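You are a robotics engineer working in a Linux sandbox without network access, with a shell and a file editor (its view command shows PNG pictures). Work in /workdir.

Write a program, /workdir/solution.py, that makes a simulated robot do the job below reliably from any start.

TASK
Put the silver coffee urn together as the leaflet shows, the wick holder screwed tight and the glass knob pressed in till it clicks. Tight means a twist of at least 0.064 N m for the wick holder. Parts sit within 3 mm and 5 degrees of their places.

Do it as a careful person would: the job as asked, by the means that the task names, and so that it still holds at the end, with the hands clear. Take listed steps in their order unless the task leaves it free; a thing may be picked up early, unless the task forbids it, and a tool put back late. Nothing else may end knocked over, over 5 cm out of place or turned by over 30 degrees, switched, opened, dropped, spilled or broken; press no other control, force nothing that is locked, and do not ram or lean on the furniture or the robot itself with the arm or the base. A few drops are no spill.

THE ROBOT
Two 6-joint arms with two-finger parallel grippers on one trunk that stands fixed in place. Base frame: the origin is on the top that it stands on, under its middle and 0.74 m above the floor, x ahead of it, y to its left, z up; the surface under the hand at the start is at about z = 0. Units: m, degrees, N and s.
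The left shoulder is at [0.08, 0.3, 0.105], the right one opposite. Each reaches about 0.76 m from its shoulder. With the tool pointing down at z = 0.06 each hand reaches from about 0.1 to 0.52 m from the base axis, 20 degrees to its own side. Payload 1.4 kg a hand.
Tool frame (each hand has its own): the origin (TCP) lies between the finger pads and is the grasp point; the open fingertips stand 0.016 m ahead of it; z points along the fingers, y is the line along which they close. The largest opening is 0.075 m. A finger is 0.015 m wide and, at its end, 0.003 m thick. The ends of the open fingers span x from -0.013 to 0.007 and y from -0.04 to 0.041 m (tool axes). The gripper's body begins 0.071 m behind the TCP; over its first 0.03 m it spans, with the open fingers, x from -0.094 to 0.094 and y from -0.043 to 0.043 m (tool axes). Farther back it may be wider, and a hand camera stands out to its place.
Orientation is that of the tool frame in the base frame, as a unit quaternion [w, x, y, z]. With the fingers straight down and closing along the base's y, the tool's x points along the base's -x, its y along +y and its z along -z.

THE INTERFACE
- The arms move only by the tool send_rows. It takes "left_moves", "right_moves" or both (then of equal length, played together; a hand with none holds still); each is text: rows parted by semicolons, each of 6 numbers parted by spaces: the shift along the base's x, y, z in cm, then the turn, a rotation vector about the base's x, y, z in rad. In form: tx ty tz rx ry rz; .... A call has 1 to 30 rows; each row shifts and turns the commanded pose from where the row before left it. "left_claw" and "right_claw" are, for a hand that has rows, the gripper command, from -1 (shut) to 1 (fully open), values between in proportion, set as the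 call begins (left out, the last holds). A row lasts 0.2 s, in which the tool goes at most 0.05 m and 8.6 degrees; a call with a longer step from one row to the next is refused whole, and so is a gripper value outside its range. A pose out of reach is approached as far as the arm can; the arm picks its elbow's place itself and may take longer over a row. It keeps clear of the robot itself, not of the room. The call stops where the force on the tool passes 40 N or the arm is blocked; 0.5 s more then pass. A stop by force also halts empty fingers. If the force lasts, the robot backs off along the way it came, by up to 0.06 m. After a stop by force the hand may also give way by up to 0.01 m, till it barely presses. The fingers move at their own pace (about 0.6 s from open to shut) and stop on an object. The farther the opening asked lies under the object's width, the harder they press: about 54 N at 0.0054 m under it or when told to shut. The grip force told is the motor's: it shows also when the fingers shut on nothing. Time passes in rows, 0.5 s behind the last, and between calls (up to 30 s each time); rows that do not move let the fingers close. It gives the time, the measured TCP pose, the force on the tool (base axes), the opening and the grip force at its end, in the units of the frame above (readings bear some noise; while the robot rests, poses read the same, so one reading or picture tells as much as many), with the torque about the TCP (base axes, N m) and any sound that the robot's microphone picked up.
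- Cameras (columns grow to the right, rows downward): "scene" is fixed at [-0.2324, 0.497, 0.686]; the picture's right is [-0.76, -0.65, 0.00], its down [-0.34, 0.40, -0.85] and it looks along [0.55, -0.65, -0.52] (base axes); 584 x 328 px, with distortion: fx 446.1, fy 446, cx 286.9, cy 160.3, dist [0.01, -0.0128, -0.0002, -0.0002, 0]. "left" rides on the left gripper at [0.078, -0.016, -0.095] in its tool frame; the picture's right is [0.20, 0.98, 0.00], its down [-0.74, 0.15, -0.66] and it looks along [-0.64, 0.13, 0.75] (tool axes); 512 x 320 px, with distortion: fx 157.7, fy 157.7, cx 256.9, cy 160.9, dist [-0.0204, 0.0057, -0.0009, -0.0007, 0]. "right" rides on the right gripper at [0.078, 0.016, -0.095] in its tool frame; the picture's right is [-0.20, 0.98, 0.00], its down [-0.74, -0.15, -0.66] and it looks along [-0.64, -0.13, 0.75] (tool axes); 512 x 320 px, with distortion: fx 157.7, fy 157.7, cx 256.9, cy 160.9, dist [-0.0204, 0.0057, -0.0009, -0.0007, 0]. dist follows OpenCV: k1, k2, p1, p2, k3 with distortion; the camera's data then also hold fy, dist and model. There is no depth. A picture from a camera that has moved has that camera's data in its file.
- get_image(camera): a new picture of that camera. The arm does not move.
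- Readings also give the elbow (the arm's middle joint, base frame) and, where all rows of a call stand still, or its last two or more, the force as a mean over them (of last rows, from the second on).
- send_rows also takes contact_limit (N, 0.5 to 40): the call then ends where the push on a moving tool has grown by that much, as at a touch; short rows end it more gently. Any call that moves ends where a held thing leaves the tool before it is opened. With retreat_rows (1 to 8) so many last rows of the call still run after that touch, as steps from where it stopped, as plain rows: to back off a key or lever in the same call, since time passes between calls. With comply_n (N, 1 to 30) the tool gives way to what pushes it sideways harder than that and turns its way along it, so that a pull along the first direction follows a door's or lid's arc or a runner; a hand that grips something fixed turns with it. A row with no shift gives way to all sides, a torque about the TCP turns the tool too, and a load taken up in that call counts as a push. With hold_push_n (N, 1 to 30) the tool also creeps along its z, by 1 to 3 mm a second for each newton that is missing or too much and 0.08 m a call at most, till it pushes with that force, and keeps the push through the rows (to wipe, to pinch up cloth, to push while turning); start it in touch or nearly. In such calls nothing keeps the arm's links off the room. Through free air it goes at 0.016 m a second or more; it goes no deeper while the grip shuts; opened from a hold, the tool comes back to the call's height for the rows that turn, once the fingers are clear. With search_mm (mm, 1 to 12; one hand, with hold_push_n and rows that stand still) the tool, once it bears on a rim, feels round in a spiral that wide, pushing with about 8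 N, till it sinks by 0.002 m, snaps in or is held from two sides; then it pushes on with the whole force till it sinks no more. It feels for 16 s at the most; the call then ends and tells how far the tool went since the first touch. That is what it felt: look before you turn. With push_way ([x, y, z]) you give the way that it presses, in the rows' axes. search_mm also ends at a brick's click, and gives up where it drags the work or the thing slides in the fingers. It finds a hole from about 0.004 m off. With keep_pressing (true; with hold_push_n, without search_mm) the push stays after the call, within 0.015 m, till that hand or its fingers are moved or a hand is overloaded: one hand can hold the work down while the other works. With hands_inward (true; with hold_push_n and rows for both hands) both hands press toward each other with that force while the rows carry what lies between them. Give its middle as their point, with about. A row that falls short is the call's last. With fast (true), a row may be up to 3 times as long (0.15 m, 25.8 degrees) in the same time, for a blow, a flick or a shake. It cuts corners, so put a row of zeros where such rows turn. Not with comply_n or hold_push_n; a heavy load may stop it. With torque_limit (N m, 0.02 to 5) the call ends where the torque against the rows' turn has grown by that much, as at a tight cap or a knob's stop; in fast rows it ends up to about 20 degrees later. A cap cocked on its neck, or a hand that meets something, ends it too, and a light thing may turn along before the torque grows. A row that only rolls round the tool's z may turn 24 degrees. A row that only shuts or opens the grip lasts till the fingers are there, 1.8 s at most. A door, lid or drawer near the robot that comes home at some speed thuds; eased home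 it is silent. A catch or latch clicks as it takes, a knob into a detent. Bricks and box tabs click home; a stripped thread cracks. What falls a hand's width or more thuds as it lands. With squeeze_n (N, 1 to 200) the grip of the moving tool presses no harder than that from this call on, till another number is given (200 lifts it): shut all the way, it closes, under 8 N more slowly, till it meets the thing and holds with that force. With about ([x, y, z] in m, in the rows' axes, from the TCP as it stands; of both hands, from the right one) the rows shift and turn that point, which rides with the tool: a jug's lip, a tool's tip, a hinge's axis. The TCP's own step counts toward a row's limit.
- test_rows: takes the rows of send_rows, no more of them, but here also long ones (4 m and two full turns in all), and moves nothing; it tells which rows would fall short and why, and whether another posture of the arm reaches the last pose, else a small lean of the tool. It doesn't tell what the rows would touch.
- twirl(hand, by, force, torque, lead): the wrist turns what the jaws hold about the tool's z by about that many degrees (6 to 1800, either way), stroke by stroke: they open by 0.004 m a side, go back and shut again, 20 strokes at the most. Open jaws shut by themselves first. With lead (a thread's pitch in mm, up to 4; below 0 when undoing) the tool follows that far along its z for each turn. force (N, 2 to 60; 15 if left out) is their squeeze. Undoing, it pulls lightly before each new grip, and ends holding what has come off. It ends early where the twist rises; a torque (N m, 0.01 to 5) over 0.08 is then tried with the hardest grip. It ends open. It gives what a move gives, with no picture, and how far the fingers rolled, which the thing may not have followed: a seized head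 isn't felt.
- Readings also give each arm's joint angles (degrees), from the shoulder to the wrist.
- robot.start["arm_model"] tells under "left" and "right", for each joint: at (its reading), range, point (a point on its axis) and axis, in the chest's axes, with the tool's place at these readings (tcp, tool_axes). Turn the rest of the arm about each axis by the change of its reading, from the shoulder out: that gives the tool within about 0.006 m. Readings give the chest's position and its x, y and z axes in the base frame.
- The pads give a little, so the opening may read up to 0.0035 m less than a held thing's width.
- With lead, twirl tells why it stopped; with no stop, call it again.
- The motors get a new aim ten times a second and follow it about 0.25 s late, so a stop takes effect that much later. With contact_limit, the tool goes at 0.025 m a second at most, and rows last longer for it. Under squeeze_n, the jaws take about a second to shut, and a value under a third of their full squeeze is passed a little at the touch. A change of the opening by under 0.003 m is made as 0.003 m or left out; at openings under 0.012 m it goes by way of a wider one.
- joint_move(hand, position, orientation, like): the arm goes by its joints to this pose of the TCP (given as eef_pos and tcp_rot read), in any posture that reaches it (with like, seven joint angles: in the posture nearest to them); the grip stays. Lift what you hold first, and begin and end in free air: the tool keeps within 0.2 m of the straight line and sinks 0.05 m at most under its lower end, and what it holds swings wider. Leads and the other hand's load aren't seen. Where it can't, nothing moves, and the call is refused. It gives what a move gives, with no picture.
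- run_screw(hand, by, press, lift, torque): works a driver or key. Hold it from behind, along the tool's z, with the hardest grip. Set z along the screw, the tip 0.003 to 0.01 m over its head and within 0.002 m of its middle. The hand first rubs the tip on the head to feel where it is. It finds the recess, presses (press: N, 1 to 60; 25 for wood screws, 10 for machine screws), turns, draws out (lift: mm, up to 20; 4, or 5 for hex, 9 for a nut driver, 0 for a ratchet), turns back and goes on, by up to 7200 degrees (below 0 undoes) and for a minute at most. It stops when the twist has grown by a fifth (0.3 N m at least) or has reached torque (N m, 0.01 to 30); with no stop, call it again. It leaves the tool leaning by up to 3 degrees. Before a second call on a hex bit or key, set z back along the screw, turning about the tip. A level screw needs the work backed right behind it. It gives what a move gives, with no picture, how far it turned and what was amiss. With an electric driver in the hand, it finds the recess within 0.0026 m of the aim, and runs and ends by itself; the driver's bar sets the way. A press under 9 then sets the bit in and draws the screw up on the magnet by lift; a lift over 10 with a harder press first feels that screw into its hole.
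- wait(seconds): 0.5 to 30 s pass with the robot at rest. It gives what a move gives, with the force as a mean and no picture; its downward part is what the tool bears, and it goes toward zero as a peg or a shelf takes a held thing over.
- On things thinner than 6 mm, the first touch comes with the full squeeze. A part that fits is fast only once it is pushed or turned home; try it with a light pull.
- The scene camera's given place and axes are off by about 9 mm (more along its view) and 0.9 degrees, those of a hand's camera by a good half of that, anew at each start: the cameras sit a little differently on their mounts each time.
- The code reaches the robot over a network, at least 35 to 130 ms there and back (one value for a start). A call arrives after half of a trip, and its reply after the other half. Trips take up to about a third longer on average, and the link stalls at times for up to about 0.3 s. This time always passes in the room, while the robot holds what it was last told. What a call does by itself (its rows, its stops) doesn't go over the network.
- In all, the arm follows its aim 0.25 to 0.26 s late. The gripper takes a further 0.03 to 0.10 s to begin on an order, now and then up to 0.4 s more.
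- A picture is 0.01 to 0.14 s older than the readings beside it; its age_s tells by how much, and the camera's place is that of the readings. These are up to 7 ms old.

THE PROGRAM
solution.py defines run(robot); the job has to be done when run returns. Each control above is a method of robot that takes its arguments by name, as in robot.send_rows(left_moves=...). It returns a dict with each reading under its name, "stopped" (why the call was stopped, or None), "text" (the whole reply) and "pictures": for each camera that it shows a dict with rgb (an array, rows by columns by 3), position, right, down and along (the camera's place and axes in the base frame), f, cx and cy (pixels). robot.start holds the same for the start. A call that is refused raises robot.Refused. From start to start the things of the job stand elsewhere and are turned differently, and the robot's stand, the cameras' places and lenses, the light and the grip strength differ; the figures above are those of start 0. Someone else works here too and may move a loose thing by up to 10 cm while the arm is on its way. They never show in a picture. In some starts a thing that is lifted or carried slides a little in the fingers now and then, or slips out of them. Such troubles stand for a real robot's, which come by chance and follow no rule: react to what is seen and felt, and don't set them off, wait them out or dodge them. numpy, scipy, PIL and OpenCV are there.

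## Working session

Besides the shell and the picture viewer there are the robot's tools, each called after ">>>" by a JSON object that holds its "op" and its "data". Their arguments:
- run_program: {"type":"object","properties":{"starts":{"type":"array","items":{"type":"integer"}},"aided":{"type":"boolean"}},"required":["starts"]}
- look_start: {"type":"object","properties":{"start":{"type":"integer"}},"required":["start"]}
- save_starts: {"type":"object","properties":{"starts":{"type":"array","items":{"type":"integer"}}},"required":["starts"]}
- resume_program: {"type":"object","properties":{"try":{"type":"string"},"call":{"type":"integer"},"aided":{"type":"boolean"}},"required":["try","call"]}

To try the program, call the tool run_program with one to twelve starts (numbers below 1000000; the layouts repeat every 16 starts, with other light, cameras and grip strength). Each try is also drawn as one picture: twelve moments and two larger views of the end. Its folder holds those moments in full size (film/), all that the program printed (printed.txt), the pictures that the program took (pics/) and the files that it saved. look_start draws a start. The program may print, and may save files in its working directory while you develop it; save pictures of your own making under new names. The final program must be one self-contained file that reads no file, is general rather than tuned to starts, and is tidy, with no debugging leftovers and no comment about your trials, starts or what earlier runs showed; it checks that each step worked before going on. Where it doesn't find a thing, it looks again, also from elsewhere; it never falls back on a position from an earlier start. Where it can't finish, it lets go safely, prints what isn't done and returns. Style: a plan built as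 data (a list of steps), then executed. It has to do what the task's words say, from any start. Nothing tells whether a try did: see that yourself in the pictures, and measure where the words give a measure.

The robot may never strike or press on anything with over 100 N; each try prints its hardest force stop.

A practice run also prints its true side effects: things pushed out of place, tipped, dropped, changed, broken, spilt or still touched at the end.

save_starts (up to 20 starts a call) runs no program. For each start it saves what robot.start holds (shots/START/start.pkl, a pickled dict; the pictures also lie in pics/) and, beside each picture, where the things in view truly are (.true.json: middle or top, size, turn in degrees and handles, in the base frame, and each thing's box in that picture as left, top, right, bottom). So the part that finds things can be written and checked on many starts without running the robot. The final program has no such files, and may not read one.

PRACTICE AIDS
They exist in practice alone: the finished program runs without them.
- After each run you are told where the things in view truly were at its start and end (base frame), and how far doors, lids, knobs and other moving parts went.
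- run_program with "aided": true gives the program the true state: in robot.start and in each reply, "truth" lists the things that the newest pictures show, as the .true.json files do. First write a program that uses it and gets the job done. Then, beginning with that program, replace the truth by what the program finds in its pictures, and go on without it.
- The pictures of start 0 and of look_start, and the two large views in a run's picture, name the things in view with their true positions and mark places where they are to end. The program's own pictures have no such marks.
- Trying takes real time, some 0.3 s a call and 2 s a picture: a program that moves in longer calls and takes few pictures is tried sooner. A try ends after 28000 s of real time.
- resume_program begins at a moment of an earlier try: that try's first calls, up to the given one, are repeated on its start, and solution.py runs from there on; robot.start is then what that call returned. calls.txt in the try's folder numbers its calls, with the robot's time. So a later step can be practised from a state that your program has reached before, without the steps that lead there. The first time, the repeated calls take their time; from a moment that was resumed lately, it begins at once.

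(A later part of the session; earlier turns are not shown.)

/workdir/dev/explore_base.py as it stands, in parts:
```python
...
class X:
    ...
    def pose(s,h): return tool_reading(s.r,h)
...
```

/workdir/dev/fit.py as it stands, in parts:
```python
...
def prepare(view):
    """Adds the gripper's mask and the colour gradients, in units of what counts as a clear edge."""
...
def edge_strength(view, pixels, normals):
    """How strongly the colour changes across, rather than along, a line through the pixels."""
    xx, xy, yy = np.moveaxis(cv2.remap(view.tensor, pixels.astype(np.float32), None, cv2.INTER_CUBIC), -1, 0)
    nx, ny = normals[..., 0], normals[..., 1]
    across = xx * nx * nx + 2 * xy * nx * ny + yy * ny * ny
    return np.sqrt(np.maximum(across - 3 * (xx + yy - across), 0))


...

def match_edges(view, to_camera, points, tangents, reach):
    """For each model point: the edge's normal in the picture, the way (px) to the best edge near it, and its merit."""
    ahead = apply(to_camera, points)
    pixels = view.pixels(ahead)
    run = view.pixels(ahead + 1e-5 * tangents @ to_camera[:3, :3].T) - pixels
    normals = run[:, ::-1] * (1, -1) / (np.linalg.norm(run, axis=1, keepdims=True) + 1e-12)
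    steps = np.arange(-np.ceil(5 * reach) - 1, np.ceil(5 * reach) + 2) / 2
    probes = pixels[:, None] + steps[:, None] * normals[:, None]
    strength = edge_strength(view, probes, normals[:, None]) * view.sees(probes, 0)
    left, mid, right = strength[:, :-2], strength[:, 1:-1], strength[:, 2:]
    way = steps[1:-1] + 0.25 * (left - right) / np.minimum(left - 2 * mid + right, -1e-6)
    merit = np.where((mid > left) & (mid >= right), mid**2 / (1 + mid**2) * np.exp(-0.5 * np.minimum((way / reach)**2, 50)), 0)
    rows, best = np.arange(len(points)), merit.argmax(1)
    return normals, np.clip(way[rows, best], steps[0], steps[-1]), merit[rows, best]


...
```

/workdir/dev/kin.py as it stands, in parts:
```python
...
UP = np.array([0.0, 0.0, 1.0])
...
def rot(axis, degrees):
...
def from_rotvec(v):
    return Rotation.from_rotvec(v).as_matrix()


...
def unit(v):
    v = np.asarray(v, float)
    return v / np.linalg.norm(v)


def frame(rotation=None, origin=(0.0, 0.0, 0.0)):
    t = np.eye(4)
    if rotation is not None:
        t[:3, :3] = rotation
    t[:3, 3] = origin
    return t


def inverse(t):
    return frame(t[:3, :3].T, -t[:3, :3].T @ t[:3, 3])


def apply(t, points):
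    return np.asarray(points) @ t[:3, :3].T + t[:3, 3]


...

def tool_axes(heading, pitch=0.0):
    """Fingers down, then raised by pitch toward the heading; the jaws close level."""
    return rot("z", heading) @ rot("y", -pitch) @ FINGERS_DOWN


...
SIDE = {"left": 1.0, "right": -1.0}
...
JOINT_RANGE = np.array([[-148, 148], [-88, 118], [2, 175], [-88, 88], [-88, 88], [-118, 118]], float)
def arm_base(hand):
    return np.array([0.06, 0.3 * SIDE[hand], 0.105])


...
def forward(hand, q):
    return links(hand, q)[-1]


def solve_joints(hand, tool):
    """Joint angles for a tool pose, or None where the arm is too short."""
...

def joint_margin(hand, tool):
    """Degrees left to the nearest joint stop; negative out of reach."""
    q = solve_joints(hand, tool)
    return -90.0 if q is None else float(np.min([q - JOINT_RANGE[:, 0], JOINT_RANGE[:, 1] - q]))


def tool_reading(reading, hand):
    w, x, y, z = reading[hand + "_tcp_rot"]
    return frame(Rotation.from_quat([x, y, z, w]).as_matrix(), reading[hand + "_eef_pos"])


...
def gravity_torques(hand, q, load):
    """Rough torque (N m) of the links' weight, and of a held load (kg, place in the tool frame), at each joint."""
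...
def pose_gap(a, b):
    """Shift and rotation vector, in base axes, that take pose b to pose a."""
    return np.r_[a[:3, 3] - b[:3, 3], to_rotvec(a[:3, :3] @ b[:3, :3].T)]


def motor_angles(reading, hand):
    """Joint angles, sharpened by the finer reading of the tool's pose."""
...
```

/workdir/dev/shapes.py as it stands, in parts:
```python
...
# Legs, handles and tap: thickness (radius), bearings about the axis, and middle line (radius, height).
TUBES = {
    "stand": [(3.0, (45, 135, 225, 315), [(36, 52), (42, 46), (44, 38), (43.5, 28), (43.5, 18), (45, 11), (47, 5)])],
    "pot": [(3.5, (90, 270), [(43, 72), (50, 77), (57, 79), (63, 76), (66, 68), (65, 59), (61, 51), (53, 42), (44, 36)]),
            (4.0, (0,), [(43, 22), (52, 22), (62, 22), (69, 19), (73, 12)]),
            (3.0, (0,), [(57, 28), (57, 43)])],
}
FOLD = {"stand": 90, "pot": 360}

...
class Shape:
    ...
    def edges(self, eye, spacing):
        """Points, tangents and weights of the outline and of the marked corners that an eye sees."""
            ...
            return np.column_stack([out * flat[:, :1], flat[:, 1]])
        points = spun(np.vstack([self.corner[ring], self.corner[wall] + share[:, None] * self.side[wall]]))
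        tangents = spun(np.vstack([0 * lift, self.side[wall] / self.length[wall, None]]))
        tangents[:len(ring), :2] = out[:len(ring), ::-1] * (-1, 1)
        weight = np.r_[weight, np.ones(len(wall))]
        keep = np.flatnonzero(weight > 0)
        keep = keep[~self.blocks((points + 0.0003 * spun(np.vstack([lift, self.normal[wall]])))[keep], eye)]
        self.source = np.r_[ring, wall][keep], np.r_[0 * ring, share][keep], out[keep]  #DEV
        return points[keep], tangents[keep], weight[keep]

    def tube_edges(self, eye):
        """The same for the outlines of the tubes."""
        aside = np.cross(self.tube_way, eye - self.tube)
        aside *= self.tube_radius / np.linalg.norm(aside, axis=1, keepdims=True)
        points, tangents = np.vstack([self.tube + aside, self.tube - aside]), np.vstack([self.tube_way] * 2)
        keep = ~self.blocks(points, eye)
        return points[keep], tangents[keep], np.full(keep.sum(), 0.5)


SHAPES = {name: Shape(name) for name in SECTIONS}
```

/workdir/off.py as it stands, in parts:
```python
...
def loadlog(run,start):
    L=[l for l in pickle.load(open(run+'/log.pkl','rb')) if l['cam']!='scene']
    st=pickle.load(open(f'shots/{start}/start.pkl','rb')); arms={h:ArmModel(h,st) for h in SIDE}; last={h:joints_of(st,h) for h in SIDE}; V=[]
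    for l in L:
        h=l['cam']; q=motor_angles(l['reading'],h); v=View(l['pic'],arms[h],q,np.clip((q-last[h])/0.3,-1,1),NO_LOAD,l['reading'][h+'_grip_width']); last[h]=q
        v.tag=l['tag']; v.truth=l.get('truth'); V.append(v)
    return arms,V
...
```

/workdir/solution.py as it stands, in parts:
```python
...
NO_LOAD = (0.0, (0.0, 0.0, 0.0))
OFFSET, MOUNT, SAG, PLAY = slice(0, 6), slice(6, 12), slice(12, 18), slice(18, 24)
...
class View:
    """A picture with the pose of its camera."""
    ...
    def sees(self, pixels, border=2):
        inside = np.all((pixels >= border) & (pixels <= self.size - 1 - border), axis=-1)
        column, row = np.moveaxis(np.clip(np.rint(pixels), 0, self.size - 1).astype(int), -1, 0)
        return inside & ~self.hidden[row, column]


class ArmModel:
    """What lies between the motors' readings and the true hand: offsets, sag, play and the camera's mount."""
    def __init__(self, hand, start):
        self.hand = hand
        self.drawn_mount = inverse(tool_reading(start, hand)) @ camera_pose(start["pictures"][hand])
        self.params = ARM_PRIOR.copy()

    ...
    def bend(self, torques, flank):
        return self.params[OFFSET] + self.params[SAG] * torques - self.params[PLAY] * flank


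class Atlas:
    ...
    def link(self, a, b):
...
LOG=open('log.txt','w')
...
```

View /workdir/runs/008_start26/film.png

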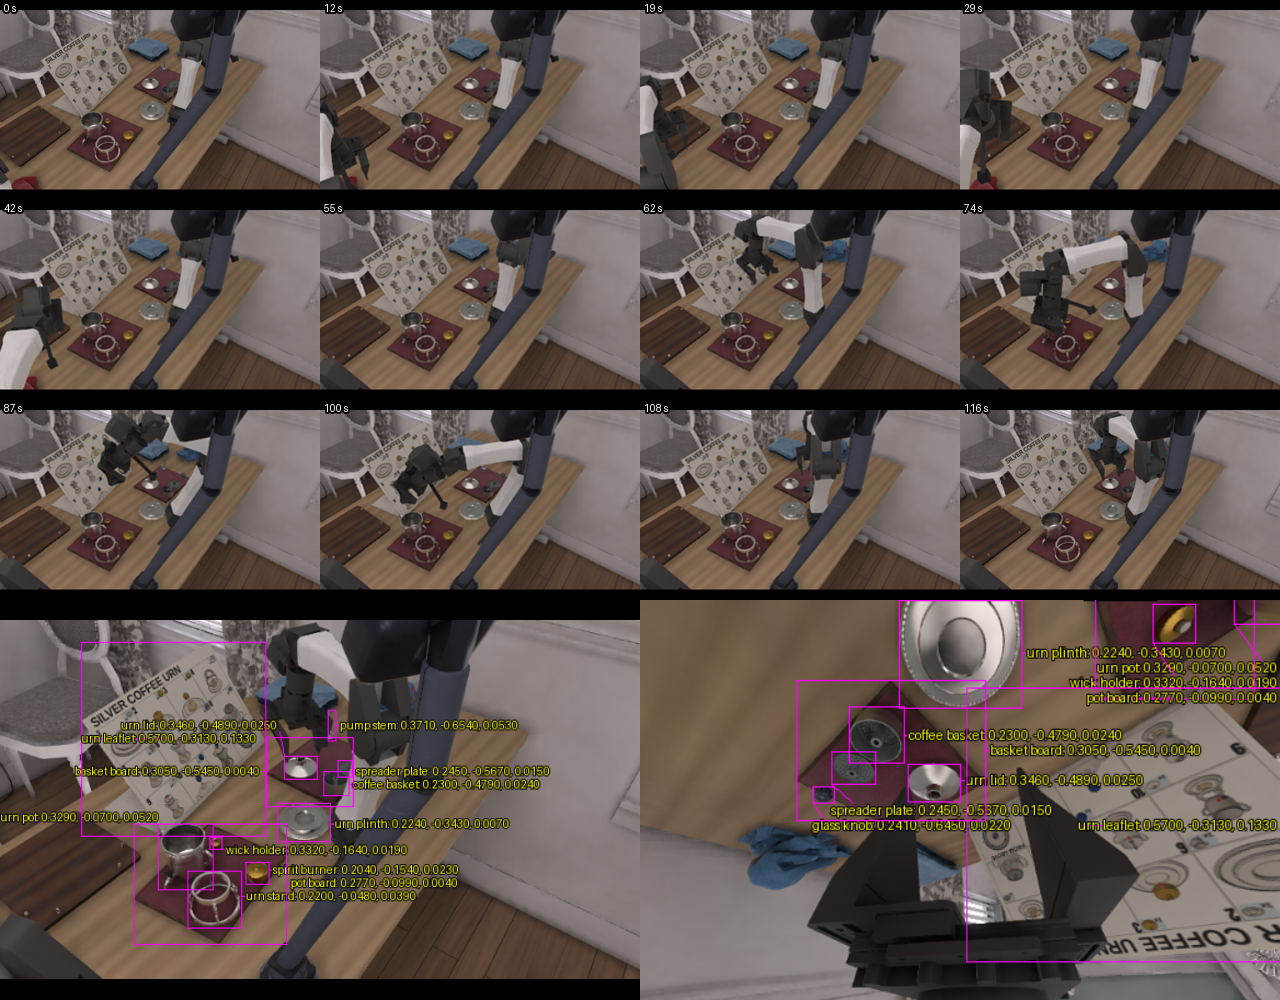

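```bash
cd /workdir && python3 - <<'E'
s=open('dev/shapes.py').read()
a=s.index('TUBES = {'); b=s.index('FOLD = ')
s=s[:a]+'''TUBES = {
    "stand": [(2.8, (45, 135, 225, 315), [(38, 52), (40.5, 46), (44.5, 38), (44, 28), (43, 18), (45, 11), (46.5, 5)])],
    "pot": [(3.3, (90, 270), [(44.5, 71), (51, 76), (55, 79), (63, 76), (66, 68), (65, 57.5), (61, 50), (54, 42), (45, 36)]),
            (3.0, (0,), [(44, 23.5), (62, 23), (70, 20), (73, 14)]),
            (2.2, (0,), [(56.5, 28), (56.5, 42.5)])],
}
'''+s[b:]
open('dev/shapes.py','w').write(s)
s=open('dev/fit.py').read()
s=s.replace('''def match_edges(view, to_camera, points, tangents, reach):
    """For each model point: the edge's normal in the picture, the way (px) to the best edge near it, and its merit."""
    ahead = apply(to_camera, points)
    pixels = view.pixels(ahead)
    run = view.pixels(ahead + 1e-5 * tangents @ to_camera[:3, :3].T) - pixels
    normals = run[:, ::-1] * (1, -1) / (np.linalg.norm(run, axis=1, keepdims=True) + 1e-12)
''','''def drawn(view, to_camera, points, tangents):
    """Pixels of edge points, and the edge's normals in the picture."""
    ahead = apply(to_camera, points)
    pixels = view.pixels(ahead)
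    run = view.pixels(ahead + 1e-5 * tangents @ to_camera[:3, :3].T) - pixels
    return pixels, run[:, ::-1] * (1, -1) / (np.linalg.norm(run, axis=1, keepdims=True) + 1e-12)


def match_edges(view, to_camera, points, tangents, reach):
    """For each model point: the edge's normal in the picture, the way (px) to the best edge near it, and its merit."""
    pixels, normals = drawn(view, to_camera, points, tangents)
''')
s+='''

def fit_turn(shape, pose, views, angles):
    """The pose turned about its axis, by one of the angles, so that its tubes lie on edges."""
    def score(angle):
        found, seen = 0.0, 10.0
        for view in views:
            to_camera = inverse(view.pose) @ pose @ frame(rot("z", angle))
            points, tangents = shape.tube_edges(inverse(to_camera)[:3, 3])
            if len(points):
                pixels, normals = drawn(view, to_camera, points, tangents)
                strength, shown = edge_strength(view, pixels[None], normals[None])[0], view.sees(pixels)
                found, seen = found + shown @ (strength**2 / (1 + strength**2)), seen + shown.sum()
        return found / seen
    best = max(angles, key=score)
    return pose @ frame(rot("z", max(best + np.arange(-2, 2.1, 0.5), key=score)))
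'''
open('dev/fit.py','w').write(s)
s=open('dev/shapes.py').read()
s=s.replace('"""The same for the outlines of the tubes."""','"""Points and tangents of the tubes\' outlines."""').replace("return points[keep], tangents[keep], np.full(keep.sum(), 0.5)","return points[keep], tangents[keep]")
open('dev/shapes.py','w').write(s)
s=open('dev/kin.py').read()
a=s.index('def joint_margin'); b=s.index('def tool_reading')
s=s[:a]+s[b:]
s=s.replace('''def tool_axes(''','''def lifted(pose, height):
    return frame(None, height * UP) @ pose


def slant(a, b=np.eye(4)):
    """Degrees between the z axes of two poses."""
    return float(np.degrees(np.arccos(np.clip(a[:3, 2] @ b[:3, 2], -1, 1))))


def levelled(pose, up=UP):
    """The pose tipped about its origin until its z axis points up."""
    axis = np.cross(pose[:3, 2], up)
    angle = np.arctan2(np.linalg.norm(axis), pose[:3, 2] @ up)
    return frame(from_rotvec(angle * unit(axis + 1e-12 * pose[:3, 0])) @ pose[:3, :3], pose[:3, 3])


def tool_axes(''')
open('dev/kin.py','w').write(s)
E
cat > mk.sh <<'E'
#!/bin/bash
# usage: mk.sh [-f] extra... -> solution.py ; -f = final (drops #LOG lines and the dev harness)
cd /workdir/dev; CORE="head kin calib grip shapes fit scan hand scene plan job"
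if [ "$1" = "-f" ]; then for m in $CORE; do grep -v -e '#DEV$' -e '#LOG$' $m.py; done > /workdir/solution.py
else for m in $CORE harness "$@"; do grep -v '#DEV$' $m.py; done > /workdir/solution.py; fi
python3 -m py_compile /workdir/solution.py
E
cat > dev/hand.py <<'E'
from scan import *  #DEV

# --------------------------------------------------------------------- arms
WIDEST = 0.075


class Trouble(Exception):
    """A step did not go as planned."""


class Link:
    """The robot's calls, and its last reading."""

    def __init__(self, robot):
        self.robot, self.reading = robot, robot.start
        self.hands = {name: Hand(self, name) for name in SIDE}

    def send(self, **order):
        self.reading = self.robot.send_rows(**order)
        for hand in self.hands.values():
            hand.update()
        return self.reading


class Hand:
    """One arm: where it truly is, what it holds, and the moves that it can make."""

    def __init__(self, link, name):
        self.link, self.name, self.model = link, name, ArmModel(name, link.reading)
        self.motors = motor_angles(link.reading, name)
        self.aim, self.flank = self.motors.copy(), np.zeros(6)
        self.held, self.hold = None, None

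    def update(self):
        motors = motor_angles(self.link.reading, self.name)
        moved = motors - self.motors
        self.motors, self.flank = motors, np.clip(self.flank + np.where(np.abs(moved) > 0.08, moved / 0.14, 0), -1, 1)

    @property
    def load(self):
        return (MASS[self.held], apply(self.hold, SHAPES[self.held].middle)) if self.held else NO_LOAD

    @property
    def joints(self):
        return self.motors + self.model.bend(gravity_torques(self.name, self.motors, self.load), self.flank)

    @property
    def tool(self):
        return self.pose_at(self.joints)

    @property
    def width(self):
        return self.link.reading[self.name + "_grip_width"]

    @property
    def lag(self):
        """How far the tool is from its command."""
        return pose_gap(forward(self.name, self.motors), forward(self.name, self.aim))

    def pose_at(self, joints):
        return self.model.foot @ forward(self.name, joints)

    def room(self, joints):
        """Degrees left to the nearest joint stop."""
        motors = joints - self.model.params[OFFSET]
        return np.min([motors - JOINT_RANGE[:, 0], JOINT_RANGE[:, 1] - motors])

    def solve(self, tool, room=1.0):
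        joints = solve_joints(self.name, inverse(self.model.foot) @ tool)
        return joints if joints is not None and self.room(joints) >= room else None

    def bearing(self, point):
        x, y, _ = np.asarray(point) - arm_base(self.name)
        return np.degrees(np.arctan2(y, x))

    def polar(self, inward, radius, height, turn, pitch, roll=0.0):
        """A tool pose about the arm's base, mirrored for the two sides."""
        sign = -SIDE[self.name]
        place = arm_base(self.name) * (1, 1, 0) + rot("z", sign * inward) @ (radius, 0, height)
        return frame(tool_axes(sign * (inward + turn), pitch) @ rot("z", sign * roll), place)

    def arc(self, start, end, step=0.025):
        """Joint angles from start to end, in steps of one row."""
        poses = [forward(self.name, q) for q in np.linspace(start, end, 5)]
        gaps = np.array([pose_gap(a, b) for a, b in zip(poses, poses[1:])])
        rows = 4 * max(np.linalg.norm(gaps[:, :3], axis=1).max() / step, np.linalg.norm(gaps[:, 3:], axis=1).max() / (4 * step))
        return list(np.linspace(start, end, int(rows) + 2)[1:])

    def line(self, start, end, step=0.008):
        """Joint angles that take the tool straight from pose to pose, or None."""
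        gap = pose_gap(end, start)
        shares = np.linspace(0, 1, int(max(np.linalg.norm(gap[:3]) / step, np.linalg.norm(gap[3:]) / 0.08)) + 2)[1:]
        path = [self.solve(frame(from_rotvec(s * gap[3:]) @ start[:3, :3], start[:3, 3] + s * gap[:3]), 0) for s in shares]
        return None if any(q is None for q in path) else path

    def send(self, aims, width=None, **options):
        """Commands motor angles row by row; tells why the call stopped, if it did."""
        poses = [forward(self.name, q) for q in [self.aim, *aims]]
        rows = [" ".join(f"{v:.5f}" for v in pose_gap(b, a) * np.repeat([100, 1], 3)) for a, b in zip(poses, poses[1:])]
        options[self.name + "_moves"] = ";".join(rows)
        if width is not None:
            options[self.name + "_claw"] = 2 * min(width, WIDEST) / WIDEST - 1
        stopped = self.link.send(**options)["stopped"]
        self.aim = self.motors.copy() if stopped else np.array(aims[-1])
        note_call(self, options)  #LOG
        return stopped

    def follow(self, path, **options):
        if path is None:
            raise Trouble("a pose is out of the arm's reach")
        aims = [q - self.model.bend(gravity_torques(self.name, q, self.load), 0) for q in path]
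        aims = self.arc(self.aim, aims[0], 0.033)[:-1] + aims
        for first in range(0, len(aims), 30):
            stopped = self.send(aims[first:first + 30], **options)
            if stopped:
                raise Trouble(f"the {self.name} arm was stopped: {stopped}")

    def steer(self, goal, **options):
        self.follow(self.line(self.tool, goal), **options)

    def shift(self, start, end, step=0.008, **options):
        """Moves the command by the way from one pose to another, wherever the tool is."""
        path, origin = self.line(start, end, step), self.solve(start, 0)
        if path is None or origin is None:
            raise Trouble("a pose is out of the arm's reach")
        return self.send([self.aim + q - origin for q in path], **options)

    def settle(self, goal, tolerance=0.0005, tries=8):
        """Corrects the command until the tool stands at the goal; tells whether it does."""
        for attempt in range(tries + 1):
            gap = pose_gap(goal, self.tool)
            if np.linalg.norm(gap[:2]) < tolerance and abs(gap[2]) < 1.5 * tolerance:
                return True
            joints = self.solve(goal, 0)
            if attempt == tries or joints is None or np.linalg.norm(self.lag[:3]) > 0.008:
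                return np.linalg.norm(gap[:3]) < 3 * tolerance
            self.send(self.arc(self.aim, self.aim + 0.7 * (joints - self.joints)))

    def grip(self, width, **options):
        self.send([self.aim], width, **options)

    def look(self):
        picture = self.link.robot.get_image(camera=self.name)["pictures"][self.name]
        return prepare(View(picture, self.model, self.motors, self.flank, self.load, self.width))
E
cat >> dev/shapes.py <<'E'
MASS = {"burner": 0.06, "wick holder": 0.02, "stand": 0.08, "pot": 0.25, "stem": 0.02, "basket": 0.03, "spreader": 0.02, "lid": 0.07, "knob": 0.02}
E
grep -n "sound\|heard" -r runs/00*/printed.txt runs/00*/log.txt | head
```

```text
(no output)
```

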